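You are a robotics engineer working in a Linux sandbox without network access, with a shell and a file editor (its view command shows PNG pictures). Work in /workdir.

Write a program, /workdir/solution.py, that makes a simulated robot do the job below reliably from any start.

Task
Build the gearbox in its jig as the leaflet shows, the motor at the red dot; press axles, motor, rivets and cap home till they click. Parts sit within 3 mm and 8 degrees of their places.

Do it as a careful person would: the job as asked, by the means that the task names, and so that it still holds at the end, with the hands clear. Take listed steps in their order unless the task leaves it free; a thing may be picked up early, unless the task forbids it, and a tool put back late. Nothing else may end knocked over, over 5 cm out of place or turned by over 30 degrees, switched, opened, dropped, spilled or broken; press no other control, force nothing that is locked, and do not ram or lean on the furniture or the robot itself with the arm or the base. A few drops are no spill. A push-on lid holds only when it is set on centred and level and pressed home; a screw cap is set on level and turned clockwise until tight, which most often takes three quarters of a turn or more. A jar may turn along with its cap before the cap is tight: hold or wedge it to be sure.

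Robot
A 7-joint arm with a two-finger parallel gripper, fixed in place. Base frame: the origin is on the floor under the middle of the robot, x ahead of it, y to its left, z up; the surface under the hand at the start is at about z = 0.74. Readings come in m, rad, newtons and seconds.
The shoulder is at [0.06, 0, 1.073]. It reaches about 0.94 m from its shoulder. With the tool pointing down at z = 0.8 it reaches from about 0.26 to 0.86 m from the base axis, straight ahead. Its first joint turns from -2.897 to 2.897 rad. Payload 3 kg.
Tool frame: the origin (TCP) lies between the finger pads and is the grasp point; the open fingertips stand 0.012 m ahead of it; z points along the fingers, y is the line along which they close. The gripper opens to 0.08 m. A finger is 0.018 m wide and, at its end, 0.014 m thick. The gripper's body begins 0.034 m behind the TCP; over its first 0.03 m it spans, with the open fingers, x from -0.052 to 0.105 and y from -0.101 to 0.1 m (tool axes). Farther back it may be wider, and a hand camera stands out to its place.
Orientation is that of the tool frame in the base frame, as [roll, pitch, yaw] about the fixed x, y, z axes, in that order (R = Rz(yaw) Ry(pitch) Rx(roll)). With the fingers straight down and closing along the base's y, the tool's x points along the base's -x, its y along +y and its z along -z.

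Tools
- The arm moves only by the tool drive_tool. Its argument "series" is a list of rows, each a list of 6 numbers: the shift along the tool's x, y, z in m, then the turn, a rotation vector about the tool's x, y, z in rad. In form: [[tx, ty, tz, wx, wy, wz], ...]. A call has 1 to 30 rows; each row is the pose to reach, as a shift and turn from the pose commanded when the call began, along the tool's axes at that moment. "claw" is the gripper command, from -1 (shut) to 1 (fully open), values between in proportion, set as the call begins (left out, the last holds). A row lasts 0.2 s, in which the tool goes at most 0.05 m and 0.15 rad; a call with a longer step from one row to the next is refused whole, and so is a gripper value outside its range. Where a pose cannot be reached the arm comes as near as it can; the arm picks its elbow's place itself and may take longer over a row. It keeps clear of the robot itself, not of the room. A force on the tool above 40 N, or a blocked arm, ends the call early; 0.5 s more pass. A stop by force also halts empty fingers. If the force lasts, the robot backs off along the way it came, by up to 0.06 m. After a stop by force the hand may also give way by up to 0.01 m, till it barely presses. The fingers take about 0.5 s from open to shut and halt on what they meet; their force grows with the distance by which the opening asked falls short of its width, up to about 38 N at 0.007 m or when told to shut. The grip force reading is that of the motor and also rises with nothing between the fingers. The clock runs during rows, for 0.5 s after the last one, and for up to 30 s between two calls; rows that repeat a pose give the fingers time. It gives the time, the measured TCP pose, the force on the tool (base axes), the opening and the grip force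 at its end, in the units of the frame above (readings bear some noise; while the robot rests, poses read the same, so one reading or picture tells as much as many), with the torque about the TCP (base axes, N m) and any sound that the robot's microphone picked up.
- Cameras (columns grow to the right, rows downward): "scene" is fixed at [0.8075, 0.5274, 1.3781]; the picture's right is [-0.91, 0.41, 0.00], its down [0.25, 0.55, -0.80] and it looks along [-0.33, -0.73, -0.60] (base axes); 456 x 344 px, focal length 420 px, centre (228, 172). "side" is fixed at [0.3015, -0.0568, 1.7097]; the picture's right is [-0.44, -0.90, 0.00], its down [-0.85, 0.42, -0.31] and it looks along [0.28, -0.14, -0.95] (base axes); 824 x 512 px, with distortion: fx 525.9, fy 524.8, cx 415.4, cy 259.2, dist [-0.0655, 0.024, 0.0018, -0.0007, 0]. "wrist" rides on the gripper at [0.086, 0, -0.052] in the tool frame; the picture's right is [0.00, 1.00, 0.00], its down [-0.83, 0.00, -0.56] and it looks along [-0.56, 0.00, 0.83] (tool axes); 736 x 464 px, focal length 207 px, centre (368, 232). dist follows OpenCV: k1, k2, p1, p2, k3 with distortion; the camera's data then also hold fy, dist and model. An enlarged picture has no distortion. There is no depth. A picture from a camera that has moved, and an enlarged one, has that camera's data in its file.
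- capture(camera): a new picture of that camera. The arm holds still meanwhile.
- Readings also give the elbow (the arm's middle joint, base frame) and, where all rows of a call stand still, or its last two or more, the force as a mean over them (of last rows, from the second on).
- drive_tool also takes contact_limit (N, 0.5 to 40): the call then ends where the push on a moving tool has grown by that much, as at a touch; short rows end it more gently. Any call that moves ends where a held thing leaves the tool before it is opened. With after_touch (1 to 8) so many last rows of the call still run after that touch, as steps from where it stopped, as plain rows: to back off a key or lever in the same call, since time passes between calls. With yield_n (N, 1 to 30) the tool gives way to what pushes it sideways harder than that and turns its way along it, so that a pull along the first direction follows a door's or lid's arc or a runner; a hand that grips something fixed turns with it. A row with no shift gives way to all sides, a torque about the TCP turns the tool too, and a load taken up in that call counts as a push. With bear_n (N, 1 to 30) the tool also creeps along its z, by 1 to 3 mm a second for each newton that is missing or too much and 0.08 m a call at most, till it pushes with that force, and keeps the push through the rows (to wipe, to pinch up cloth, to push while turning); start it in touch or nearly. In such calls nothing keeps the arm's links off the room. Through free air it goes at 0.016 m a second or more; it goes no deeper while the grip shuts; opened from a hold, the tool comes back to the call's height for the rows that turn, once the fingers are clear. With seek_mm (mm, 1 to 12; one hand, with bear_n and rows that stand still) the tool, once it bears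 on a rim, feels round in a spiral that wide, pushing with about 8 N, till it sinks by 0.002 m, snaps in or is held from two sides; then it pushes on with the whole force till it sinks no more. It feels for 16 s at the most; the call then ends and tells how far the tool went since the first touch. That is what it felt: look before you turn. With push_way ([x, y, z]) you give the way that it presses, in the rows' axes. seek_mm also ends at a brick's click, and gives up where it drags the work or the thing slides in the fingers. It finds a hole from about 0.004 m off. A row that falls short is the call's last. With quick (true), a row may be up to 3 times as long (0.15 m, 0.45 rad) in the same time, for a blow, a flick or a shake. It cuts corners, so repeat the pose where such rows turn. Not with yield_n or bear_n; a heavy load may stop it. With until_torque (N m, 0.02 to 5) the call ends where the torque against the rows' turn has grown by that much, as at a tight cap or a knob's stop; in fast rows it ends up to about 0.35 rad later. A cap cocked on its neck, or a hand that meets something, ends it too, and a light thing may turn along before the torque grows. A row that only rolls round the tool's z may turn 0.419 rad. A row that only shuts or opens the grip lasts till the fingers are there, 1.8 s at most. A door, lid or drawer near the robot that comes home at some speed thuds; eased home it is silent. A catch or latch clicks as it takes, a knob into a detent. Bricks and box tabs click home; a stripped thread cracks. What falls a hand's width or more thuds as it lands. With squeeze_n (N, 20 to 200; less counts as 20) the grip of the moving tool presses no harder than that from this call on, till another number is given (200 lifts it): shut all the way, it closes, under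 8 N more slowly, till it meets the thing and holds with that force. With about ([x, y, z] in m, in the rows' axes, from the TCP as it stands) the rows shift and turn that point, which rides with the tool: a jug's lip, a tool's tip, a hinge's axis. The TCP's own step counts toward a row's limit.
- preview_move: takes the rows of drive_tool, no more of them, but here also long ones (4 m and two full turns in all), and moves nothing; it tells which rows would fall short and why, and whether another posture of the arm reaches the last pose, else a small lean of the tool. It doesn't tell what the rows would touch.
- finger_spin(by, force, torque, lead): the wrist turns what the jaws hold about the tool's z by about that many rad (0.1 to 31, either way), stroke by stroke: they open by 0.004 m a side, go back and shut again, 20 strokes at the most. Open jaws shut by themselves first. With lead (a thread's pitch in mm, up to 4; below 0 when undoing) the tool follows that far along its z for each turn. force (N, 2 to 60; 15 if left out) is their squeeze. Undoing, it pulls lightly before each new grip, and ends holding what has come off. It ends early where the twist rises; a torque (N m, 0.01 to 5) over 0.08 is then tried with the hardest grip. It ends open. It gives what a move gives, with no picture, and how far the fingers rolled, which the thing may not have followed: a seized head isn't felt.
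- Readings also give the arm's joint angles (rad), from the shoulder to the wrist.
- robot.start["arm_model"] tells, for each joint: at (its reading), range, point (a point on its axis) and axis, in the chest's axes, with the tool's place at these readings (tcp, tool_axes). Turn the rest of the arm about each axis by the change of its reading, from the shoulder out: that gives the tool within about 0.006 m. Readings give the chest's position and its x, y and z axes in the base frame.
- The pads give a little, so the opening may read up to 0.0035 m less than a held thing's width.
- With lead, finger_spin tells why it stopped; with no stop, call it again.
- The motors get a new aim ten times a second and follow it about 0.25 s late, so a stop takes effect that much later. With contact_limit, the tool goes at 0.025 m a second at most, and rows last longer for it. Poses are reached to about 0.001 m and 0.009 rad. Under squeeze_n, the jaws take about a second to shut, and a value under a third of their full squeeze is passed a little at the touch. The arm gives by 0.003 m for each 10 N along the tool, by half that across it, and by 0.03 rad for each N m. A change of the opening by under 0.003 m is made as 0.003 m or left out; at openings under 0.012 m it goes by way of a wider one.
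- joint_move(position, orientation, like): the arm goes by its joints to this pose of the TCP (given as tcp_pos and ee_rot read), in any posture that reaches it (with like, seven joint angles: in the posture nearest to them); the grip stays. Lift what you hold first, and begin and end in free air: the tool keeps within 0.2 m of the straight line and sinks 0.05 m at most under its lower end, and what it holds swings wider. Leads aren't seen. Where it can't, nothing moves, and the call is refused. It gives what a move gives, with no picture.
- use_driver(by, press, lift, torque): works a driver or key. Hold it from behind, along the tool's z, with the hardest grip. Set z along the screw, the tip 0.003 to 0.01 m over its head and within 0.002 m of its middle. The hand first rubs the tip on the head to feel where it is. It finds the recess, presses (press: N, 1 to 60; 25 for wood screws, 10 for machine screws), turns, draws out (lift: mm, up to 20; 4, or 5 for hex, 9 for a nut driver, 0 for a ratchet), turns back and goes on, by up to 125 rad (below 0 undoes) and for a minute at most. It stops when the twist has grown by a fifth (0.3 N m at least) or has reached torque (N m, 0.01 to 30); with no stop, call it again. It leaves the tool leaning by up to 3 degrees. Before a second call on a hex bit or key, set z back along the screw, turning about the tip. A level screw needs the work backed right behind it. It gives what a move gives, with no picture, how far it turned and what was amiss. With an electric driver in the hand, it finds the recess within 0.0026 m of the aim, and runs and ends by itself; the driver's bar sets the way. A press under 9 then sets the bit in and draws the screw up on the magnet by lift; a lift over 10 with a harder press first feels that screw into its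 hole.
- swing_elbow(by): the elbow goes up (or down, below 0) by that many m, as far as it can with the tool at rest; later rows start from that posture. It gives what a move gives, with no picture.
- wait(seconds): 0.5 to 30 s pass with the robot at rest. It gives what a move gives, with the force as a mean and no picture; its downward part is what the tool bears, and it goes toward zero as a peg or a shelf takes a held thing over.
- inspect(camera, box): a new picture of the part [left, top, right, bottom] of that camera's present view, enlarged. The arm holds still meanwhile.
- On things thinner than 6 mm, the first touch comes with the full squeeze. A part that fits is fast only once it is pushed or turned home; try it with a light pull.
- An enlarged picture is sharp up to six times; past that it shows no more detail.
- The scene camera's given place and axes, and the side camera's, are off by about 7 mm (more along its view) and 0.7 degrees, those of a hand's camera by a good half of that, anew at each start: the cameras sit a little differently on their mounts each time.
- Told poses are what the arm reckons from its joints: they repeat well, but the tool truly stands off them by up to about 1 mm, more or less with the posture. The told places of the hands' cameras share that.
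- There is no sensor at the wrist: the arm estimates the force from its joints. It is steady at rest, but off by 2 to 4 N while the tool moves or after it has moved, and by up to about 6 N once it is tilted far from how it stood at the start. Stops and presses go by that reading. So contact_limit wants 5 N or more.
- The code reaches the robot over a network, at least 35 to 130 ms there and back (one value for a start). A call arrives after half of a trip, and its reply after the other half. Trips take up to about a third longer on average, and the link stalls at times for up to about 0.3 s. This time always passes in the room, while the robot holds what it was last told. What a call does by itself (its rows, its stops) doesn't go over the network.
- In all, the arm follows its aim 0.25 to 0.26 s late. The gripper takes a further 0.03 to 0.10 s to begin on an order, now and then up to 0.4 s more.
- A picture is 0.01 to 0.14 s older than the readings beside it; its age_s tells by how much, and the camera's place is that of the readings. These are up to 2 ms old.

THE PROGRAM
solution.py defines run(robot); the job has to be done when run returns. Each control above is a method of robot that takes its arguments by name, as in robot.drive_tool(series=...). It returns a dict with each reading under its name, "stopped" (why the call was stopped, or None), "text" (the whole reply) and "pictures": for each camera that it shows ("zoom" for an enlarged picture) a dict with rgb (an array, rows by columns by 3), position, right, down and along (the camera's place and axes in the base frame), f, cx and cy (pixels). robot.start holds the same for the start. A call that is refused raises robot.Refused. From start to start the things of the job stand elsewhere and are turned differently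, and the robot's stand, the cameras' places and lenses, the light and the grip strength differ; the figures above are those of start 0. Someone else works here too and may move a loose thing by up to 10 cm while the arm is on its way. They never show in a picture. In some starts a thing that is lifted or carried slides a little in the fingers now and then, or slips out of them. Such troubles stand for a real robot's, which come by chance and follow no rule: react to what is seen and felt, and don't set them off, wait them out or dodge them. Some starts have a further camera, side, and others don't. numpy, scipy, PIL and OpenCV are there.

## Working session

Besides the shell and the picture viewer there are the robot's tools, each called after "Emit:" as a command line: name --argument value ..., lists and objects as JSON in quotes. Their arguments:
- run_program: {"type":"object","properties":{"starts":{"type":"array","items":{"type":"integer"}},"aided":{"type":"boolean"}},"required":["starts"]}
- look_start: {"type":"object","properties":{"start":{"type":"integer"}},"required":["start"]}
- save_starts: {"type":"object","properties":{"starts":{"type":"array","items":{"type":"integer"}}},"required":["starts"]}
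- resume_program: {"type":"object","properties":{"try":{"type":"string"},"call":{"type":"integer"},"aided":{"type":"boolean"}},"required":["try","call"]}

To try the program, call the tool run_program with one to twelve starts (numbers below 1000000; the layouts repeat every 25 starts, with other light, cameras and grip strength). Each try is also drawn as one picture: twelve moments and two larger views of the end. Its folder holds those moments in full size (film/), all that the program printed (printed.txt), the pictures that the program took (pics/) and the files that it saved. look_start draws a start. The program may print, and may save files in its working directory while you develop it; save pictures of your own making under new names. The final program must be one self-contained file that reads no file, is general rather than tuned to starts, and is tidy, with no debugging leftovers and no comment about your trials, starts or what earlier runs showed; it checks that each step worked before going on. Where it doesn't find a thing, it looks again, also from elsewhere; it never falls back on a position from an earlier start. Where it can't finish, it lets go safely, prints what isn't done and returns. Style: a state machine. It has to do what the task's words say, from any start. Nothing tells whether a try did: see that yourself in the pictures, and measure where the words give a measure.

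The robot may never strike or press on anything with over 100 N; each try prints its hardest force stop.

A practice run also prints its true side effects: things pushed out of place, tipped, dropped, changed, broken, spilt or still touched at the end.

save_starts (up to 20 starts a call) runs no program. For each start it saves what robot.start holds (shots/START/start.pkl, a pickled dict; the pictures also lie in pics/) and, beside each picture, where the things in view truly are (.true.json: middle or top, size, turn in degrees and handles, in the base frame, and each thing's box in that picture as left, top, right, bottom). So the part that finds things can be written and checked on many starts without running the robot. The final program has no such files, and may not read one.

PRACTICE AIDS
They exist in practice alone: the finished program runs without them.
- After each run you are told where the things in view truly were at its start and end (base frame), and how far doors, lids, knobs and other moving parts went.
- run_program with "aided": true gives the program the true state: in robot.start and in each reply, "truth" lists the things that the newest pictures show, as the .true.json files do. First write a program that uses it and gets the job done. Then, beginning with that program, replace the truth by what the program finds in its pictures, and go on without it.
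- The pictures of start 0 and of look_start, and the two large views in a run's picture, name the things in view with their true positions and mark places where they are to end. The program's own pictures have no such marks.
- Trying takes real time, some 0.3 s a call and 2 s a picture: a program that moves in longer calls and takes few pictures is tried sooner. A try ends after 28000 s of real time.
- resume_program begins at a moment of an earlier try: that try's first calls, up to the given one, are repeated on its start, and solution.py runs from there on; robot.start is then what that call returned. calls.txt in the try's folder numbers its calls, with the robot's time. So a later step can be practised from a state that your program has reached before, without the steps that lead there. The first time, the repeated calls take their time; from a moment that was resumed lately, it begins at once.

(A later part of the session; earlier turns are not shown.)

View /workdir/m.png

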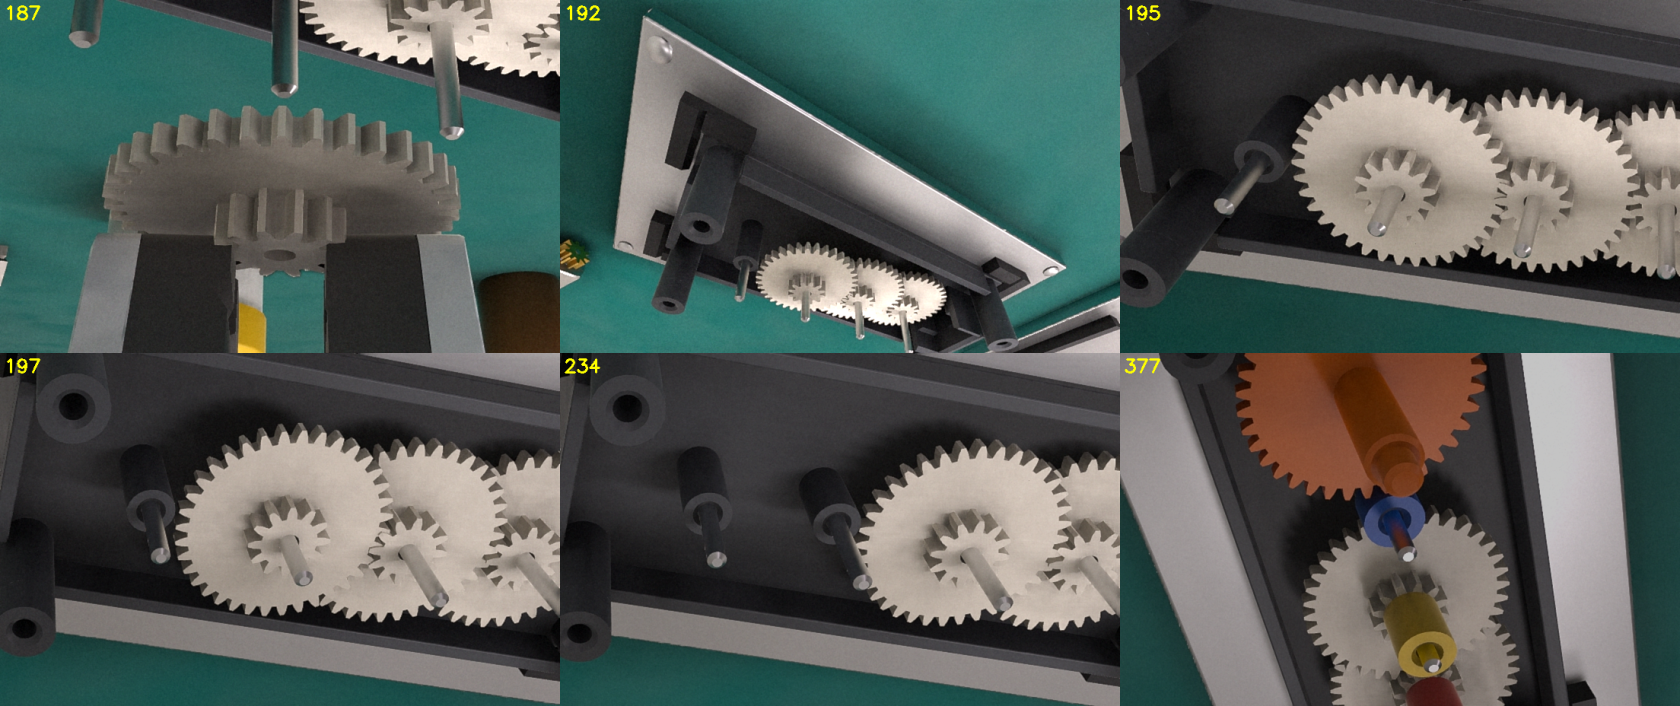

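```bash
cd /workdir && wc -l src/*.py && cat src/j_job.py
```

```text
   106 src/a_head.py
   147 src/b_shape.py
   175 src/c_models.py
   206 src/d_view.py
   211 src/e_arm.py
   264 src/f_plan.py
   104 src/g_eyes.py
   307 src/h_find.py
   294 src/i_bench.py
   594 src/j_job.py
  2408 total


# ---------------------------------------------------------------- the job

class State(Enum):
    SURVEY = auto()
    SEARCH = auto()
    CHOOSE = auto()
    VERIFY = auto()
    LOCATE = auto()
    PLAN = auto()
    PICK = auto()
    RAKE = auto()
    CARRY = auto()
    ALIGN = auto()
    INSERT = auto()
    PRESS = auto()
    WITHDRAW = auto()
    RELEASE = auto()
    CHECK = auto()
    FINISH = auto()
    DONE = auto()


STATIONS = ((-280, -400), (-280, -250), (-280, -100), (-100, -100), (80, -100), (80, -250), (-100, -250),
            (80, -400), (-100, -400))
# Where a part that has met a rim is tried next, in mm toward the camera and across.
RETRIES = ((0, 0), (0, 0), (0.8, 0), (-0.8, 0), (0, 0.8), (0, -0.8), (1.6, 0), (-1.6, 0),
           (1, 1.2), (-1, -1.2), (1, -1.2), (-1, 1.2))
SURE = 0.5              # a part that scores less from afar may be something else
MOST_LOOKS = 24         # for one step of the leaflet
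MOST_SEARCHES = 6


class Job:
    """The state machine. Each state is the method of its name and returns the state that follows."""

    def __init__(self, robot):
        self.robot = robot
        self.arm = Arm(robot)
        self.eyes = Eyes(robot, self.arm)
        self.bench = None
        self.first_views = []   # of the whole field
        self.views = []         # the latest such
        self.doubted = []       # kinds and places at which a part was not found or could not be taken
        self.mislaid = set()    # the kinds of which a part has been dropped or has gone from its place
        self.step = None
        self.part = None        # the part that is being worked on
        self.aside = False      # whether that part is only in the way
        self.raked = None       # the part that the plate is to draw out of a corner
        self.guided = False     # whether it stands in its guide, short of its seat
        self.move = None
        self.held = None        # the part's pose in the tool while it is held
        self.grip = 0.0         # the opening on it
        self.shift = np.zeros(3)    # of this try from where the goal was measured
        self.error = np.eye(4)  # what makes told poses true at the goal
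        self.begin_step(STEPS[0])

    def run(self):
        state = State.SURVEY
        while state is not State.DONE:
            state = self.enter(state)

    def enter(self, state):
        return getattr(self, state.name.lower())()

    def begin_step(self, step):
        self.step = step
        self.tries = Counter()
        self.looked_from = []
        self.arm.clicked = False

    # ------------------------------------------------------------ moving and looking

    def travel(self, T, gap=None, again=True):
        """Goes up, over and down to a pose by the shortest way that has room. Tells whether it arrived."""
        arm, bench = self.arm, self.bench
        if arm.contorted:
            self.straighten()
        relief = bench.overview(self.part if self.held is not None else None)
        load = [BODY, finger_points(0, max(arm.gap, gap or 0) / MM)]
        if self.held is not None:
            load.append(apply(self.held, self.part.kind.shape.corners))
        load = np.vstack(load)

        def routes():
            if min(arm.aim[2, 3], T[2, 3]) > bench.floor + 0.065:
                yield [T]
            for hubs, height in itertools.product(((), (0,), (1,), (0, 1)), (0.09, 0.13, 0.2, 0.28)):
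                ends = [moved(P, EZ * max(0.0, bench.floor + height - P[2, 3])) for P in (arm.aim, T)]
                middle = [pose(bench.free_spot() + EZ * height, ends[i][:3, :3]) for i in hubs]
                yield [ends[0], *middle, ends[1], T]

        best = (np.inf,)
        for route in routes():
            poses = np.array(arm.path(route, 0.015))
            tight, wide = relief.room(carried(poses, load))
            risk = 8 * (wide < 8 * MM).sum() + 200 * (tight < 0).sum() + 200 * (arm.joints.solve(poses)[1] < 0.03).sum()
            best = min(best, (risk + len(poses), route), key=first)
            if risk == 0:
                break
        stopped = arm.move(*best[1], rest=2, gap=gap)
        if self.held is not None and self.lost():
            return False
        if stopped and again:
            self.straighten()
            return self.travel(T, gap, False)
        if stopped:
            bench.failed.append(T)
        return not stopped

    def straighten(self):
        """Takes the arm back to its usual posture, high above the middle of the field."""
        arm, bench = self.arm, self.bench
        bearing = arm.joints.bearing(at(bench.board.pose, -100, -200))
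        hub = (arm.joints.shoulder + 0.55 * direction(bearing)) * (1, 1, 0) + (bench.floor + 0.22) * EZ
        risen = nudged(arm.aim, np.r_[0, 0, max(bench.floor + 0.17 - arm.aim[2, 3], 0.03), arm.wrist_bend])
        arm.move(risen, speed=0.02)
        arm.move(pose(hub, arm.aim[:3, :3]))
        arm.unwind(pose(hub, tool_axes(bearing)))

    def rise(self, height):
        return self.arm.move(moved(self.arm.aim, EZ * height), speed=0.012, rest=1)

    def photo(self, points, margin):
        return self.bench.clutter.mark(self.eyes.look(points, margin))

    def scan(self, board, round_):
        """Pictures of the whole field; each round takes them from other places."""
        dx, dy, yaw = ((0, 0, 0), (-60, 50, 25), (-30, -30, -25))[round_ % 3]
        R = tool_axes(heading(board) + (90 + yaw) * DEG)
        views = []
        for i, (x, y) in enumerate(STATIONS):
            place = at(board, x + dx, y + dy, 200) - R[:, 0] * 0.087
            excess = distance(place[:2], self.arm.joints.shoulder[:2]) - 0.76
            T = pose(place - max(excess, 0.0) * direction(self.arm.joints.bearing(place)), R)
            if self.bench:
                self.travel(T if yaw else self.first_views[i].tool)
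            else:
                self.arm.move(T, rest=2)
            views.append(self.eyes.look_down())
        return views

    def take_stock(self, views, levels):
        """Finds the loose parts and the clutter in pictures of the whole field. What is new in them counts most."""
        bench, board = self.bench, self.bench.board.pose
        self.views = views
        bench.loose = [part for part in bench.loose if part.score > SURE]
        missing = bench.missing()
        for kind in filter(missing.get, (CASE, PLATE)):
            met, T = spot_slab(kind, views, board, bench.things())
            if met > 0.35:
                bench.loose.append(Thing(kind, T))
        if len(bench.fixtures) < 3:
            bench.fixtures += [Thing(REST, flat_pose(*part.pose[:2, 3], bench.floor, heading(part.pose)))
                               for part in bench.loose if part.kind is PLATE]
        stale = [view is not old and distance(view.eye, old.eye) < 25 * MM and view.unchanged(old, bench.floor + 8 * MM)
                 for view, old in zip(views, self.first_views)]
        for least, kinds in ((80, (OUTPUT, GEAR, ROLLER)), (36, (CAP, *SLEEVES, MOTOR)), (26, (RIVET, AXLE))):
            bench.clutter = Clutter(views, board, bench.things(), least)
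            for kind in filter(missing.get, kinds):
                for view, same in zip(views, stale):
                    bench.clutter.mark(view).weight *= 1 - 0.75 * same * (kind in self.mislaid)
                doubted = [place for other, place in self.doubted if other is kind]
                parts = find_parts(kind, missing[kind], views, board, bench.things(), levels, doubted)
                parts = [part for part in parts if bench.carries(part, 10 * MM)]
                bench.loose += parts[:missing[kind]]
                bench.spares[kind] = parts[missing[kind]:][:3]
        bench.clutter = Clutter(views, board, bench.things(), 16)

    def measure(self):
        """Looks at the part from two sides and corrects its pose. Tells whether it is there."""
        bench, part = self.bench, self.part
        views = []
        for T in sorted(bench.look_poses(part, self.eyes, self.looked_from), key=lambda T: distance(T, self.arm.aim)):
            self.travel(T)
            views.append(self.photo(part.middle, 1.3 * part.kind.radius + 0.01))
        if not views:
            return False
        if bench.built and bench.on_jig(part):
            error, _ = bench.register(views, bench.jig)
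            for view in views:
                view.pose = error @ view.pose
        if part.kind.length:
            solids = [thing.solid for thing in bench.things(part)]
            T, _ = fit_pose(views, part.kind, part.pose, (5, 5, 3, 1, 1, 4), (4, 2.5, 1.5), solids)
            T, score = fit_pose(views, part.kind, T, (2, 2, 2, 3, 3, 2), (1.5, 1, 0.6, 0.4, 0.25), solids)
        else:
            score, T = identify(part.kind, part.middle, views, bench.things(part), bench.floor, part.pose)
        found = Thing(part.kind, T, score)
        if score < self.least_score(found) or not bench.carries(found, 4 * MM, part):
            self.looked_from += [view.eye for view in views]
            return False
        part.pose, part.score = moved(T, EZ * max(bench.floor - np.vstack(found.blocks)[:, 2].min(), 0.0)), 1.0
        return True

    def least_score(self, found):
        """How well the part must match to be believed: less where it is known to be, more where edges mimic it."""
        if found.kind is AXLE and self.bench.clutter.near(found.middle):
            return 0.65
        if self.part.score == 1 and distance(found.middle, self.part.middle) < 4 * MM:
            return 0.33
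        return (0.42 if found.kind.glint else 0.5) - 0.03 * max(self.tries["search"] - 3, 0)

    def give_up_place(self):
        """Forgets where the part was thought to be. Tells whether the latest search has another place for it."""
        bench, part = self.bench, self.part
        self.doubted.append((part.kind, part.middle))
        bench.loose.remove(part)
        if not bench.spares.get(part.kind):
            return False
        bench.loose.append(bench.spares[part.kind].pop(0))
        bench.clutter = Clutter(self.views, bench.board.pose, bench.things(), 16)
        return True

    def close_up(self, fixture, points):
        """A close picture of some points on the jig or the board; also measures the error of told poses there."""
        views = [self.photo(np.vstack(fixture.blocks), 3 * MM), self.photo(points, 8 * MM)]
        self.error, _ = self.bench.register(views, fixture)
        return views[1]

    def find_in_hand(self, view):
        """Measures how the part sits between the fingers; it may have slid down in them, or swung about them."""
        kind, T, axes = self.part.kind, view.tool @ self.held, frame_along(-EZ, view.tool[:3, 0])
        found = fit_pose([view], kind, T, (0.4, 0.3, 1.5, 0.5, 1, 0.5), (1.2, 0.8, 0.5, 0.35, 0.25, 0.15), axes=axes)
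        pads, loose = pose(at(view.tool, z=6)), (0.6, 0.3, 1.5, 0.7, 4, 0.7)
        swings = (0, 8, -8, 16, -16, 24, -24, 32, -32) if found[1] < 0.7 else (0,)
        starts = [moved(pads @ pose(R=rot(axes[:, 1] * swing * DEG)) @ inv(pads) @ T, -EZ * depth * MM)
                  for swing in swings for depth in (0, 2.5, 5, 8)]
        plain = replace(kind, toothed=None, pitch=0)
        rough = sorted((fit_pose([view], plain, start, loose, (1.2, 0.8, 0.5), axes=axes) for start in starts), key=second)
        slid = max((fit_pose([view], kind, start, loose, (0.6, 0.35, 0.25, 0.15), axes=axes) for start, _ in rough[-3:]), key=second)
        T, met = slid if slid[1] > found[1] + 0.08 else found
        if met > 0.3:
            self.held = inv(view.tool) @ T

    def in_hand(self):
        """The present hold, as the only way to take the part."""
        self.part.pose = self.arm.aim @ self.held
        return [[Grasp(0.0, self.arm.aim, self.part.pose, self.move.width)]]

    def lower(self, tool, enough):
        """Lowers the tool to a pose, or to so far above it, easing the part past a rim. Tells whether it got there."""
        arm = self.arm
        for _ in range(4):
            arm.creep(tool, 7, 1.2 * MM)
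            short = arm.pose[2, 3] - tool[2, 3]
            if short < enough:
                return True
            if self.lost() or arm.press(9, min(short, 2.5 * MM)) < min(short - 0.7 * MM, 1.5 * MM):
                break
        return False

    def set_down(self):
        """Lowers what is held onto a free spot till it touches, and lets go."""
        arm = self.arm
        spot = pose(self.bench.free_spot(self.part), tool_axes(yaw_and_lean(arm.aim)[0]))
        self.travel(moved(spot, 0.07 * EZ))
        arm.creep(moved(arm.aim, EZ * (spot[2, 3] + 13 * MM - arm.aim[2, 3])), 7, 1.5 * MM)
        arm.grip(self.grip + OPENING * MM)
        self.held = None
        self.rise(50 * MM)

    def offset_from_seat(self):
        """The part's distance from its seat sideways and upward (mm), and its turn from it (degrees)."""
        kind, seat = self.part.kind, self.bench.seat(self.step)
        shift = (self.part.middle - at(seat, z=kind.height / 2)) / MM
        turn = min(angle_between(T[:3, 2], self.part.pose[:3, 2]) if kind.round else
                   np.linalg.norm(rotvec(inv(T) @ self.part.pose)) for T in alike_poses(kind, seat, 1))
        return math.hypot(*shift[:2]), shift[2], turn / DEG

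    def judge(self):
        """Decides from the part's measured pose what it needs next."""
        self.guided = False
        if self.aside or self.part.kind is not self.step.kind:
            return State.PLAN
        across, above, turn = self.offset_from_seat()
        if across > 2.5 or turn > 10 or above > self.step.entry - 0.5:
            return State.PLAN
        fast = self.arm.clicked or not self.step.clicks or self.tries["press"] >= 2
        if fast and above < (2.0 if self.arm.clicked else 1.3) and turn < 5:
            self.part.pose = self.bench.seat(self.step)
            self.bench.loose.remove(self.part)
            self.bench.built[self.step] = self.part
            return State.CHOOSE
        self.guided = self.tries["home"] < 2 * self.tries["seat"] + 2
        return State.PLAN

    def lost(self):
        return self.arm.gap < max(self.arm.asked + 0.6 * MM, self.grip - 3 * MM)

    # ------------------------------------------------------------ the states

    def survey(self):
        """Finds the bench and how the camera sits on the hand, then every part."""
        arm, eyes = self.arm, self.eyes
        views = [View(picture) for picture in self.robot.start["pictures"].values()]
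        for turn in (0, -50, 100, -150, 200):
            if turn:
                centre = pose(arm.joints.shoulder)
                arm.move(centre @ flat_pose(0, 0, 0, turn * DEG) @ inv(centre) @ arm.aim, rest=1)
                views = [View(self.robot.capture(camera=name)["pictures"][name]) for name in ("wrist", "scene")]
            score, rough = max((spot_board([view], flat_pose(0, 0, TABLE, 0), (-1000, 1000), (-1000, 1000), 10, 5)
                                for view in views), key=first)
            if score > 1.1:
                break
        else:
            return State.FINISH
        views = self.scan(rough, self.tries["survey"])
        fingers = []
        for gap in (0.016, 0.07):
            arm.move(pose(at(rough, -150, -330, 90), arm.aim[:3, :3]), gap=gap, rest=3)
            fingers.append(eyes.look_at_fingers())
        eyes.fit_place(fingers)
        for view in views:
            eyes.correct(view)
        _, rough = spot_board(views, rough, (-260, 260), (-200, 200), 3, 2)
        board = Thing(BOARD, fit_pose(views, BOARD, rough, (5, 5, 3, 0.01, 0.01, 2), (4, 2.5, 1.5))[0])
        met = eyes.fit_turn(views, [board], (2, 1.2, 0.8, 0.5))
        eyes.balance(views, board)
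        jig_met, T = spot_slab(JIG, views, board.pose, [board])
        if min(met, jig_met) < 0.45:
            self.tries["survey"] += 1
            return State.SURVEY if self.tries["survey"] < 3 else State.FINISH
        jig = Thing(JIG, T)
        eyes.fit_place(fingers)
        eyes.fit_turn(views, [board, jig], (1, 0.6, 0.4, 0.3))
        self.bench = Bench(arm.joints, board, jig)
        self.bench.loose = [Thing(AXLE, board.pose @ pose(np.r_[place, HOLDERS[AXLE][1]] * MM)) for place in AXLE_CUPS]
        self.first_views = views
        self.take_stock(views, (5, 11, 17, 25))
        return State.CHOOSE

    def search(self):
        """Looks over the whole field again."""
        self.tries["search"] += 1
        if self.tries["search"] > MOST_SEARCHES:
            return State.FINISH
        self.take_stock(self.scan(self.bench.board.pose, self.tries["search"] - 1), (2, 7, 12, 18, 25, 33, 41, 50))
        return State.CHOOSE

    def choose(self):
        """Takes the next part of the leaflet in turn, after whatever else lies on the jig.

        Before the case and before the plate it makes sure of every part, so that none is an unknown obstacle.
        Before the plate it also fetches what lies in a corner, as the plate may be needed to rake that out.
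        """
        bench = self.bench
        step = next((step for step in STEPS if step not in bench.built), None)
        if step is None:
            return State.FINISH
        if step is not self.step:
            self.begin_step(step)
        stocktaking = step.kind in (CASE, PLATE)
        unsure = [part for part in bench.loose if part.score < SURE and stocktaking]
        in_the_way = [part for part in bench.loose if part.kind is not step.kind and bench.on_jig(part)
                      and not (bench.built and self.tries[part] >= 2)]
        parts = [part for part in bench.loose if part.kind is step.kind]
        if step.kind is PLATE:
            in_the_way += [part for part in bench.loose if part.kind is not PLATE and self.tries[part] < 3 and bench.cornered(part)]
        self.aside, self.raked = bool(in_the_way), None
        if unsure:
            self.part = min(unsure, key=lambda part: distance(part.middle, self.arm.aim[:3, 3]))
            return State.VERIFY
        if stocktaking and bench.missing() and self.tries["search"] < 2:
            return State.SEARCH
        if in_the_way:
            self.part = min(in_the_way, key=lambda part: self.tries[part] - part.middle[2])
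        elif parts:
            self.part = min(parts, key=lambda part: self.tries[part] + distance(part.middle, bench.seat(step)[:3, 3]))
        return State.LOCATE if in_the_way or parts else State.SEARCH

    def verify(self):
        """Looks closely at what may or may not be a part."""
        if not self.measure():
            self.give_up_place()
        return State.CHOOSE

    def locate(self):
        """Measures the part's pose before it is taken."""
        self.tries["look"] += 1
        if self.tries["look"] > MOST_LOOKS:
            return State.FINISH
        if self.tries[self.part] < 4 and self.measure():
            return self.judge()
        if self.part.score > SURE:
            self.mislaid.add(self.part.kind)
        return State.CHOOSE if self.give_up_place() else State.SEARCH

    def plan(self):
        """Chooses a grasp and where to bring the part with it."""
        bench = self.bench
        self.part = part = self.raked or self.part
        self.move = self.guided and bench.plan_push(part, self.step) or \
            bench.plan(part, None if self.aside else self.step, self.tries)
        self.raked = part if self.move and self.move.goal.name == "rake" else None
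        if self.raked:
            self.tries[part] += 0.5
            self.part, self.aside = bench.loose_plate(), True
        if self.move:
            return State.PICK
        self.tries[part] += 1
        near = [other for other in bench.loose if other is not part and self.tries[other] < self.tries[part]
                and distance(other.middle, part.middle) < other.kind.radius + part.kind.radius + 0.03]
        if not near:
            return State.CHOOSE
        self.part, self.aside = min(near, key=lambda other: distance(other.middle, part.middle)), True
        return State.LOCATE

    def pick(self):
        """Checks the part's place from just above it, goes down gently and takes it."""
        arm, part, move = self.arm, self.part, self.move
        kind = part.kind
        clear = max(25 * MM, apply(move.part, kind.shape.corners)[:, 2].max() + 25 * MM - move.tool[2, 3])
        if not self.travel(moved(move.tool, EZ * clear), (move.width + OPENING) * MM):
            self.tries[part] += 1
            return State.LOCATE
        view = self.photo(apply(move.part, kind.shape.corners), 5 * MM)
        T, met = fit_pose([view], kind, move.part, (1.2, 1.2, 0.4, 0.3, 0.3, 1), (2, 1.2, 0.8, 0.5, 0.35, 0.25),
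                          [thing.solid for thing in self.bench.things(part)])
        if met < 0.3 or distance(T[:3, 3], move.part[:3, 3]) > 5.5 * MM:
            self.tries[part] += 1
            return State.LOCATE
        tool = T @ inv(move.part) @ move.tool
        arm.move(moved(tool, EZ * (clear - 10 * MM)), speed=0.01)
        if arm.creep(tool, step=2 * MM) and arm.pose[2, 3] - tool[2, 3] > 1.5 * MM:
            self.rise(clear)
            self.tries[part] += 1
            self.bench.failed.append(tool)
            return State.LOCATE
        if lies_thin(kind, T):
            arm.press(6, 2.5 * MM)
        arm.clicked = arm.popped = False
        by_its_point = kind is RIVET and abs(tool[:3, 1] @ T[:3, 2]) > 0.8
        arm.grip((move.width - 2) * MM * by_its_point)
        self.bench.spares.clear()
        self.held = moved(inv(tool) @ T, (inv(arm.pose) @ tool)[:3, 3] * (1, 0, 1))
        self.grip = arm.gap
        if self.lost() or not move.rough and abs(arm.gap / MM - move.width + 0.7) > 2.5:
            self.tries[part] += 1
            self.held = None
            arm.grip((move.width + OPENING) * MM)
            self.rise(clear)
            return State.LOCATE
        self.tries[move.goal.name] += 1
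        self.tries["insert"] = 0
        self.error = np.eye(4)
        if move.goal.name == "home":
            move.spot = moved(arm.aim @ self.held, EZ * (move.spot[2, 3] - T[2, 3]))
            return State.INSERT
        self.rise(35 * MM)
        return State.CARRY

    def rake(self):
        """Draws a part out of its corner with the plate, which then goes back to where it lay."""
        arm, move = self.arm, self.move
        arm.creep(moved(arm.aim, (move.end - move.spot)[:3, 3]), 10, 3 * MM)
        way = unit((move.end - move.spot)[:3, 3])
        left = (self.error @ arm.pose @ self.held - move.end)[:3, 3] @ way
        self.raked.pose = moved(self.raked.pose, way * max(RAKE + left - 10 * MM, 0.0))
        arm.creep(moved(arm.aim, (EZ - way) * 8 * MM), 10, 3 * MM)
        self.rise(40 * MM)
        home = moved(move.part, 0.5 * MM * EZ)
        self.move = replace(move, goal=Goal("aside", home, 0.0, home[None], np.zeros(1)), spot=home, end=None)
        self.error = np.eye(4)
        return State.CARRY

    def above_goal(self, height):
        """The tool's pose with the part so far above where it begins to be guided."""
        goal, spot = self.move.goal, self.move.spot
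        top = max(goal.seat[2, 3] + goal.entry - spot[2, 3], 0.0) if goal.entry else 0.0
        return inv(self.error) @ moved(spot, EZ * (top + height)) @ inv(self.held)

    def dropped(self):
        self.held = None
        self.mislaid.add(self.part.kind)
        self.bench.loose.remove(self.part)
        self.rise(30 * MM)
        return State.SEARCH

    def carry(self):
        """Brings the part above its goal."""
        raking = self.move.goal.name == "rake"
        arrived = not self.lost() and self.travel(self.above_goal((35 if raking else 10) * MM))
        if self.lost():
            return self.dropped()
        if not arrived:
            return State.WITHDRAW
        return State.ALIGN if self.move.goal.entry or raking else State.INSERT

    def align(self):
        """Measures the part in the hand and the goal under it, and brings the one over the other."""
        arm, bench, part, goal = self.arm, self.bench, self.part, self.move.goal
        before = self.held
        part.pose = arm.pose @ before
        points = np.vstack([*part.blocks, moved(goal.seat, EZ * goal.entry)[:3, 3]])
        self.find_in_hand(self.close_up(bench.jig if goal.name == "seat" else bench.board, points))
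        if np.linalg.norm(rotvec(self.held @ inv(before))) > 4 * DEG:
            self.tries["insert"] += 1
            move = self.tries["insert"] < len(RETRIES) and bench.plan_onward(part, self.in_hand(), goal)
            self.move = move or self.move
            return State.CARRY if move else State.WITHDRAW
        toward, across = RETRIES[self.tries["insert"]]
        self.shift = frame_along(-EZ, arm.aim[:3, 0]) @ (toward, across, 0) * MM
        arm.move(moved(self.above_goal(3 * MM), self.shift), speed=0.004, rest=1)
        return State.INSERT

    def insert(self):
        """Lowers the part gently into its goal."""
        arm, move, goal = self.arm, self.move, self.move.goal
        tool = inv(self.error) @ move.spot @ inv(self.held)
        lift = move.spot[2, 3] - goal.seat[2, 3]
        clicks = goal.name in ("seat", "home") and self.step.clicks
        if not goal.entry:
            arm.creep(tool, 7, 1.2 * MM)
            return State.RAKE if goal.name == "rake" else State.RELEASE
        tool = moved(tool, self.shift * (goal.name != "home"))
        arrived = self.lower(tool, max(goal.entry - lift - 3 * MM if clicks else 0.0, 1.2 * MM))
        if self.lost():
            return self.dropped()
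        if goal.name == "home" or arrived:
            upright = tilt_of(tool @ UPSIDE_DOWN) < 15 * DEG and lift < 0.5 * MM
            return State.PRESS if clicks and (upright or goal.name == "home") else State.RELEASE
        self.tries["insert"] += 1
        arm.move(moved(arm.aim, EZ * max(self.above_goal(4 * MM)[2, 3] - arm.aim[2, 3], 3 * MM)), speed=0.004, rest=2)
        return State.ALIGN if self.tries["insert"] < len(RETRIES) else State.WITHDRAW

    def press(self):
        """Presses the held part home till it clicks."""
        self.tries["press"] += 1
        tool = inv(self.error) @ self.move.spot @ inv(self.held)
        self.arm.press(32, self.arm.pose[2, 3] - tool[2, 3] + 3 * MM)
        return State.RELEASE

    def withdraw(self):
        """Takes a part that will not go in to a free spot, to begin with it anew."""
        self.tries["withdraw"] += 1
        self.rise(20 * MM)
        ways = self.in_hand()
        self.move = self.bench.plan_onward(self.part, ways, self.bench.aside_goal(self.part))
        self.error = np.eye(4)
        return State.CARRY if self.move and self.tries["withdraw"] < MOST_LOOKS else State.FINISH

    def release(self):
        """Opens a little and backs off upward."""
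        arm, bench, part, goal = self.arm, self.bench, self.part, self.move.goal
        part.pose = self.error @ arm.pose @ self.held
        arm.grip(self.move.width * MM + (OPENING - 2) * MM)
        self.held = None
        self.rise(max(25 * MM, np.vstack(part.blocks)[:, 2].max() + 25 * MM - arm.aim[2, 3]))
        if self.raked:
            self.part, self.raked, self.aside = self.raked, None, self.raked.kind is not self.step.kind
            return State.LOCATE
        if goal.name not in ("seat", "home"):
            if goal.entry:
                part.pose = moved(part.pose, goal.seat[:3, 3] - self.move.spot[:3, 3])
            return State.CHOOSE if self.aside else State.LOCATE
        return State.CHECK

    def check(self):
        """Looks whether the part sits where the leaflet shows it, and heeds a snap that was heard to come undone."""
        bench, part, step = self.bench, self.part, self.step
        kind, seat = part.kind, bench.seat(step)
        above = np.clip(self.offset_from_seat()[1], 0, step.entry) * MM
        view = self.close_up(bench.jig, np.vstack([apply(seat, kind.shape.corners), part.middle]))
        view.pose = self.error @ view.pose
        solids = [thing.solid for thing in bench.things(part)]
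        spread = (0.6, 0.6, 1, 0.5, 0.5, 0.5) if kind.length else (0.2, 0.2, 1.5, 1, 1, 1)
        T, met = max((fit_pose([view], kind, moved(seat, EZ * lift), spread, (1, 0.6, 0.4, 0.25), solids)
                      for lift in np.arange(0, above + 1.5 * MM, 2.5 * MM)), key=second)
        if met > 0.4:
            part.pose = T
        following = self.judge() if met > 0.6 else State.LOCATE
        if self.arm.popped:
            self.arm.popped = False
            for other in [other for other in bench.built if other.kind is AXLE]:
                if kind is PLATE or abs(other.seat[0] - step.seat[0]) < (24 if kind is MOTOR else 1):
                    bench.undo(other)
                    following = State.CHOOSE
        return following

    def finish(self):
        """Takes the hand clear and tells what is not done."""
        left = [step.kind.name for step in STEPS if not self.bench or step not in self.bench.built]
        if self.held is not None:
            self.set_down()
        if self.bench:
            self.travel(pose(self.bench.free_spot() + 0.22 * EZ, tool_axes(yaw_and_lean(self.arm.aim)[0])))
        print("Not built in: " + ", ".join(left) if left else "The gearbox is built.")
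        return State.DONE


def run(robot):
    Job(robot).run()
```

```bash
cd /workdir && cat src/i_bench.py
```

```text
# ---------------------------------------------------------------- the leaflet's steps and the bench

@dataclass(eq=False)
class Step:
    kind: Kind
    seat: tuple             # in mm from the middle of the case's underside
    entry: float            # the part is guided over so many mm above its seat
    lifts: tuple = (0,)     # the heights above its seat at which it may be let go
    clicks: bool = False


AXLE_TOP = 37
STEPS = [
    Step(CASE, (0, 0, 0), 6),
    *(Step(AXLE, (x, 0, 4), top - 4, clicks=True) for x, top in zip(AXLE_X, BOSS_TOPS)),
    *(Step(GEAR, (x, 0, top), AXLE_TOP - top, (30 - top, 31.5 - top)) for x, top in zip(AXLE_X[:3], BOSS_TOPS)),
    Step(OUTPUT, (AXLE_X[3], 0, BOSS_TOPS[3]), AXLE_TOP - BOSS_TOPS[3], (7.5, 9)),
    Step(MOTOR, (MOTOR_X, 0, 8.75), 9, (0, 2, 4, 5.5), clicks=True),
    *(Step(kind, (x, 0, top + 7.5), AXLE_TOP - top - 7.5, (23 - top, 24.5 - top)) for kind, x, top in zip(SLEEVES, AXLE_X, BOSS_TOPS)),
    Step(PLATE, (0, 0, 34), 21),
    *(Step(RIVET, (x, y, 28), 9, (0, 2, 4), clicks=True) for x, y in POSTS),
    Step(ROLLER, (AXLE_X[3], 0, 37), 18, (0, 3, 6)),
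    Step(CAP, (AXLE_X[3], 0, 49), 6, (0, 2), clicks=True)]

# What holds a part upright on the board: the places, the height of the part's underside, the guided depth.
HOLDERS = {AXLE: (AXLE_CUPS, 6, 11), RIVET: (RIVET_CUPS, 9, 9), MOTOR: ([MOTOR_RING], 10, 7)}
UPSIDE_DOWN = pose(R=DOWN)
RAKE = 70 * MM          # how far a part is drawn out of a corner
FAR = 0.79              # beyond this reach the hand has to lean


@dataclass(eq=False)
class Goal:
    """A place to bring a part to, with all the poses in which it may be let go there."""
    name: str
    seat: np.ndarray
    entry: float
    poses: np.ndarray
    costs: np.ndarray
    ends: np.ndarray = None     # for raking, where it is drawn to from each pose


def alike_poses(kind, T, count=24):
    """The poses that a part cannot be told apart in."""
    turns = list(spins(np.zeros(3), count if kind.round else 2 if kind is MOTOR else 1))
    flips = [np.eye(4), pose(EZ * kind.height * MM, rot(EX * math.pi))][:1 + kind.flips]
    return [T @ turn @ flip for flip in flips for turn in turns]


def guided_goal(name, kind, seat, entry, lifts, cost):
    rows = [(moved(T, EZ * lift * MM), cost + 0.2 * (lift - lifts[0])) for lift in lifts for T in alike_poses(kind, seat)]
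    return Goal(name, seat, entry * MM, *map(np.array, zip(*rows)))


class Bench:
    """What is known of where everything is."""

    def __init__(self, joints, board, jig):
        self.joints, self.board, self.jig = joints, board, jig
        self.fixtures = [board, jig]
        self.loose = []
        self.spares = {}        # for each kind, the next likeliest places of a part
        self.built = {}         # the part of each step that is done
        self.failed = []        # poses that the tool did not get to
        self.clutter = None

    @property
    def floor(self):
        return self.board.pose[2, 3]

    def things(self, but=None):
        return [thing for thing in [*self.fixtures, *self.built.values(), *self.loose] if thing is not but]

    def missing(self):
        """How many parts of each kind are nowhere to be seen."""
        return Counter(step.kind for step in STEPS if step not in self.built) - Counter(part.kind for part in self.loose)

    def carries(self, part, slack, but=None):
        """Whether the bench or a known thing lies close under a part."""
        corners = np.vstack(part.blocks)
        low, high = corners.min(0) - slack, corners.max(0) + slack
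        blocks = [block for thing in self.things(but) for block in thing.blocks]
        return low[2] < self.floor or any((block.max(0) > low).all() and (block.min(0) < high).all() for block in blocks)

    def seat(self, step):
        return self.jig.pose @ pose(np.add(step.seat, (0, 0, JIG_TOP)) * MM)

    def register(self, views, fixture):
        """What makes told poses true near the jig or the board, in the posture of these views."""
        whole = near = fixture.kind.shape
        if fixture is self.jig and self.built:
            near = Shape()
            for step in self.built:
                near.include(step.kind.shape, np.add(step.seat, (0, 0, JIG_TOP)), rims=not step.kind.toothed)
            whole = Shape().include(near).include(whole)
        solids = [part.solid for part in self.loose if distance(part.middle, fixture.middle) < 0.2]

        def error(x):
            return fixture.pose @ flat_pose(*x) @ inv(fixture.pose)

        x = np.zeros(4)
        for shape, spread, widths in ((whole, (1.5, 1.5, 0.5, 0.3), (2, 1.3, 0.8, 0.5)),
                                      (near, (0.4, 0.4, 0.1, 0.3), (0.5, 0.35, 0.25))):
            x, met = fit_edges(lambda x: [(v, shape, fixture.pose, solids, error(x) @ v.pose) for v in views],
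                               x, np.array(spread) * (MM, MM, MM, DEG), widths)
        return error(x) if met > 0.25 else np.eye(4), met

    def on_jig(self, part):
        return (np.abs(apply(inv(self.jig.pose), part.middle)[:2]) < np.array([76, 42]) * MM + min(part.kind.radius, 0.03) / 2).all()

    def undo(self, step):
        """Counts a step as not done, and with it those whose parts keep the hand from its part."""
        for later in STEPS[STEPS.index(step):]:
            covers = later.kind is PLATE or later.seat[:2] == step.seat[:2] and later.kind is not GEAR
            if covers and later in self.built:
                self.loose.append(self.built.pop(later))

    def relief(self, things, centre, half, cell, margins):
        origin = centre[:2] - half * MM
        points = grid(flat_pose(*origin, 0, 0), (0, 2 * half), (0, 2 * half), cell)
        heights = np.zeros(points.shape[:2], np.float32)
        for block in sorted((block for thing in things for block in thing.blocks), key=lambda b: b[:, 2].max()):
            fill_hull(heights, (block[:, :2] - origin) / (cell * MM), float(block[:, 2].max()))
        return Relief(np.maximum(heights, self.clutter.at(points) + np.float32(self.floor)), origin, cell * MM, margins)

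    def overview(self, but=None):
        return self.relief(self.things(but), at(self.board.pose, -100, -130), 640, 4, (6, 14))

    def site(self, centre, part, lying_there=True, reach=50):
        near = self.relief(self.things(part), centre, reach + part.kind.radius / MM, 0.5, (0.6, 1.5, 3))
        return Site(self.joints, near, self.overview(None if lying_there else part), self.failed)

    def free_spot(self, part=None):
        """An open place on the mat that the arm reaches with ease, away from where a part lies now."""
        relief = self.overview()
        heights = relief.maps[0]
        room = cv2.distanceTransform(np.uint8(heights < self.floor + MM), cv2.DIST_L2, 5) * relief.cell
        points = np.dstack([*np.meshgrid(*[o + np.arange(len(heights)) * relief.cell for o in relief.origin]), 0 * heights + self.floor])
        reach = np.linalg.norm((points - self.joints.shoulder)[..., :2], axis=2)
        wanted = 0.085 + (part.kind.radius if part else 0) / 2
        score = np.minimum(room, wanted) - np.maximum(np.abs(reach - 0.52) - 0.06, 0)
        score -= 0.03 * np.linalg.norm(points - self.jig.pose[:3, 3], axis=2)
        return points[np.unravel_index(score.argmax(), score.shape)]

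    def open_goal(self, name, part, turns, costs, lifts=(0.5,)):
        """Poses on a free spot, for some turns of the part."""
        spot, rows = self.free_spot(part), []
        for (R, cost), lift in itertools.product(zip(turns, costs), lifts):
            T = about_middle(part.kind, spot, R)
            rise = self.floor + lift * MM - apply(T, part.kind.shape.corners)[:, 2].min()
            rows.append((moved(T, EZ * rise), cost + 0.15 * lift))
        return Goal(name, pose(spot), 0.0, *map(np.array, zip(*rows)))

    def goals(self, part, step, used):
        """Where a part may go next, best first: its seat, or a place from which that is easier to reach."""
        kind, tilt = part.kind, tilt_of(part.pose)
        tilt = min(tilt, math.pi - tilt) if kind.flips else tilt
        if step:
            cost = 5.0 * (tilt > 25 * DEG and kind not in (RIVET, MOTOR) and used["upright"] + used["holder"] < 3)
            yield guided_goal("seat", kind, self.seat(step), step.entry, step.lifts, cost)
        if kind in HOLDERS:
            yield from self.holder_goals(part, 3.0 + 3 * used["holder"])
        else:
            for share, cost in ((0, 3.0), (0.3, 3.5), (0.6, 5.0), (0.9, 7.0)):
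                if not share or share * kind.tipping < tilt and not kind.length:
                    yield self.tilted_goal("upright", part, share * kind.tipping, cost + 3 * used["upright"])
        if not kind.length and kind is not GEAR and tilt > 40 * DEG:
            for angle, cost in ((90, 5.0), (105, 6.0)) if tilt > 140 * DEG else ((90, 9.0),):
                yield self.tilted_goal("lying", part, angle * DEG, cost + 4 * used["lying"])

    def holder_goals(self, part, cost):
        """The free holders of a part's kind that are nearest to the jig."""
        places, height, entry = HOLDERS[part.kind]
        seats = [self.board.pose @ pose(np.r_[place, height] * MM) for place in places]
        seats = [T for T in seats if all(distance(other.middle[:2], T[:2, 3]) > 0.012 + other.kind.radius / 2
                                         for other in self.loose if not other.kind.length)]
        for T in sorted(seats, key=lambda T: distance(T[:3, 3], self.jig.pose[:3, 3]))[:2]:
            yield guided_goal("holder", replace(part.kind, flats=False), T, entry, (0, 2, 4), cost)

    def tilted_goal(self, name, part, tilt, cost):
        """A free spot, with the part tilted by an angle; a lying part is best left across the arm's reach."""
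        outward = direction(self.joints.bearing(self.free_spot(part)))
        ends = [T[:3, :3] for T in alike_poses(part.kind, np.eye(4), 1)][::1 + (part.kind is MOTOR)]
        turns = [rot(EZ * angle * DEG) @ rot(EY * side * tilt) @ end
                 for angle in range(0, 360, 30 if tilt else 15) for side in (SIDES if tilt else (1,)) for end in ends]
        costs = [cost + 3 * abs(R[:, 2] @ outward) * (name == "lying") for R in turns]
        return self.open_goal(name, part, turns, costs, (0.5, 4, 12, 28) if tilt else (0.5, 3))

    def plan(self, part, step, used):
        """The next move for a part, or None where the hand has no room to take it."""
        site = self.site(part.middle, part)
        ways, best = [grasps for grasps in ways_to_take(part.kind, part.pose, site) if grasps], None
        for goal in self.goals(part, step, used) if ways else ():
            if not best or goal.costs.min() + min(grasps[0].cost for grasps in ways) < best.cost:
                best = self.plan_onward(part, ways, goal, best)
        for slant in (0, 8, -8, 15, -15, 20, -20):
            if not best and slant == 8 and self.reach(part) > FAR - 0.05:
                best = self.plan_rake(part)
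            if not best or best.cost > 16 and not slant:
                ways += rough_ways(part.kind, part.pose, site, slant)
                best = self.plan_onward(part, ways, self.aside_goal(part, 11.0 + 6 * used["aside"]), best)
        return best

    def reach(self, part):
        return distance(part.middle[:2], self.joints.shoulder[:2])

    def cornered(self, part):
        """Whether the hand may be unable to take a part where it lies."""
        return self.reach(part) > FAR or not any(ways_to_take(part.kind, part.pose, self.site(part.middle, part)))

    def loose_plate(self):
        return next((part for part in self.loose if part.kind is PLATE), None)

    def rake_goal(self, part, plate, end):
        """One end of the plate slopes down behind a part and draws it toward the robot; best the end with the big hole."""
        corners, inward = np.vstack(part.blocks), -direction(self.joints.bearing(part.middle))
        drawn = [thing for thing in self.loose if thing is plate or distance(thing.middle, part.middle) < 0.06]
        before, after = (self.relief(things, part.middle, 220, 1, (3,))
                         for things in (self.things(part), [thing for thing in self.things() if thing not in drawn]))
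        outline = np.array([(x, y, 0) for x in range(-68, 69, 4) for y in range(-27, 28, 6)]) * MM
        rows = []
        for yaw, slope, swerve in itertools.product(range(0, 360, 10), (22, 28, 35, 42), range(-30, 31, 10)):
            back, way = direction(yaw * DEG), direction((yaw + swerve) * DEG)
            if way @ inward < 0.5:
                continue
            foot = part.middle + back * (((corners - part.middle) @ back).min() - 4 * MM)
            foot[2] = corners[:, 2].min() + 1.5 * MM
            T = pose(foot, rot(EZ * yaw * DEG) @ rot(-EY * slope * DEG)) @ flat_pose(68 * MM, 0, 0, math.pi * (end > 0))
            lead = np.ptp(corners[:, 2]) / math.tan(slope * DEG) / (way @ back)
            swept = [apply(T, outline) + way * t for t in np.arange(-lead, RAKE, 4 * MM)]
            swept += [corners + way * t + 1.5 * MM * EZ for t in np.arange(8 * MM, RAKE + 8 * MM, 4 * MM)]
            if min(before.room(swept[0])[0], after.room(np.vstack(swept))[0]) > 0:
                cost = 6 * (1 - way @ inward) + (2 + end) * (0.5 + (swerve / 30) ** 2) + ((slope - 42) / 12) ** 2
                rows.append((moved(T, -way * lead), cost, moved(T, way * RAKE)))
        return rows and Goal("rake", part.pose, 0.0, *map(np.array, zip(*rows)))

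    def plan_rake(self, part):
        """How to take the plate, as long as it is loose, and draw a small part out of its corner with it."""
        plate, best = self.loose_plate(), None
        if not plate or part.kind.length:
            return None
        ways = list(ways_to_take(PLATE, plate.pose, self.site(plate.middle, plate)))
        for end in SIDES:
            goal = self.rake_goal(part, plate, end)
            far_holds = [[grasp for grasp in way if end * (inv(grasp.part) @ grasp.tool)[0, 3] < -20 * MM] for way in ways]
            best = self.plan_onward(plate, far_holds, goal, best) if goal else best
        return best

    def aside_goal(self, part, cost=0.0):
        """A free spot, with the part leaning as it does now."""
        turns = [rot(EZ * angle * DEG) @ part.pose[:3, :3] for angle in range(0, 360, 15)]
        return self.open_goal("aside", part, turns, [cost] * len(turns), (1.5, 10, 20, 35))

    def plan_onward(self, part, ways, goal, best=None):
        site = self.site(goal.seat[:3, 3], part, False, 50 if goal.ends is None else 160)
        return cheapest_move(ways, goal, site, best)

    def plan_push(self, part, step):
        """An upright grasp with which to bring home a part that is in its guide already."""
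        seat = self.seat(step)
        up = EZ * max(part.middle[2] - at(seat, z=part.kind.height / 2)[2], 0.0)
        home = moved(part.pose, -up)
        grasps = [grasp for way in ways_to_take(part.kind, home, self.site(part.middle, part)) for grasp in way]
        best = min(grasps, key=lambda grasp: grasp.cost + 4 * tilt_of(grasp.tool @ UPSIDE_DOWN), default=None)
        return best and replace(best, tool=moved(best.tool, up), part=moved(best.part, up), spot=best.part,
                                goal=Goal("home", best.part, step.entry * MM, None, None))

    def look_poses(self, part, eyes, avoid):
        """Two poses of the tool, turned alike, from which the camera sees a part well."""
        centre, scale = part.middle, 1.6 if part.kind.length else 1.0
        bearing = self.joints.bearing(centre)
        pairs, costs = [], []
        for yaw, lean, (x, z, cost) in itertools.product(np.arange(12) * 30 * DEG + bearing, (0, 15, 30), LOOKS):
            R = tool_axes(yaw, direction(bearing - math.pi / 2) * lean * DEG)
            pairs.append([pose(centre - R @ (x, 45 * side, z) * MM * scale, R) for side in SIDES])
            cost += 2 * abs(R[:, 1] @ part.pose[:3, 2]) * (part.kind is AXLE)
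            costs.append(cost + sum(max(0.0, 1.2 - distance(eyes.camera(pairs[-1][0])[:3, 3], old) / 0.1) for old in avoid))
        pairs = np.array(pairs)
        costs = costs + Site(self.joints, None, self.overview(), self.failed).rate(pairs, finger_points(0, 80), aloft=True).mean(1)
        points = apply(part.pose, part.kind.shape.corners[::3]) * 0.8 + centre * 0.2
        others = [thing for thing in self.things(part) if distance(thing.middle, centre) < thing.kind.radius + 0.05]
        best = np.argsort(costs)[:40]
        for i in best:
            for T in pairs[i]:
                eye = eyes.camera(T)[:3, 3]
                costs[i] += 2 * np.mean(sum(thing.hides(points, eye) for thing in others) > 0)
        i = min(best, key=lambda i: costs[i])
        return list(pairs[i]) if np.isfinite(costs[i]) else []


# Where a part may lie in the tool's x and z (mm) to be looked at, and what each choice costs.
LOOKS = ((45, 75, 0.1), (10, 80, 0.0), (-35, 85, 0.6), (-80, 110, 1.5))
```

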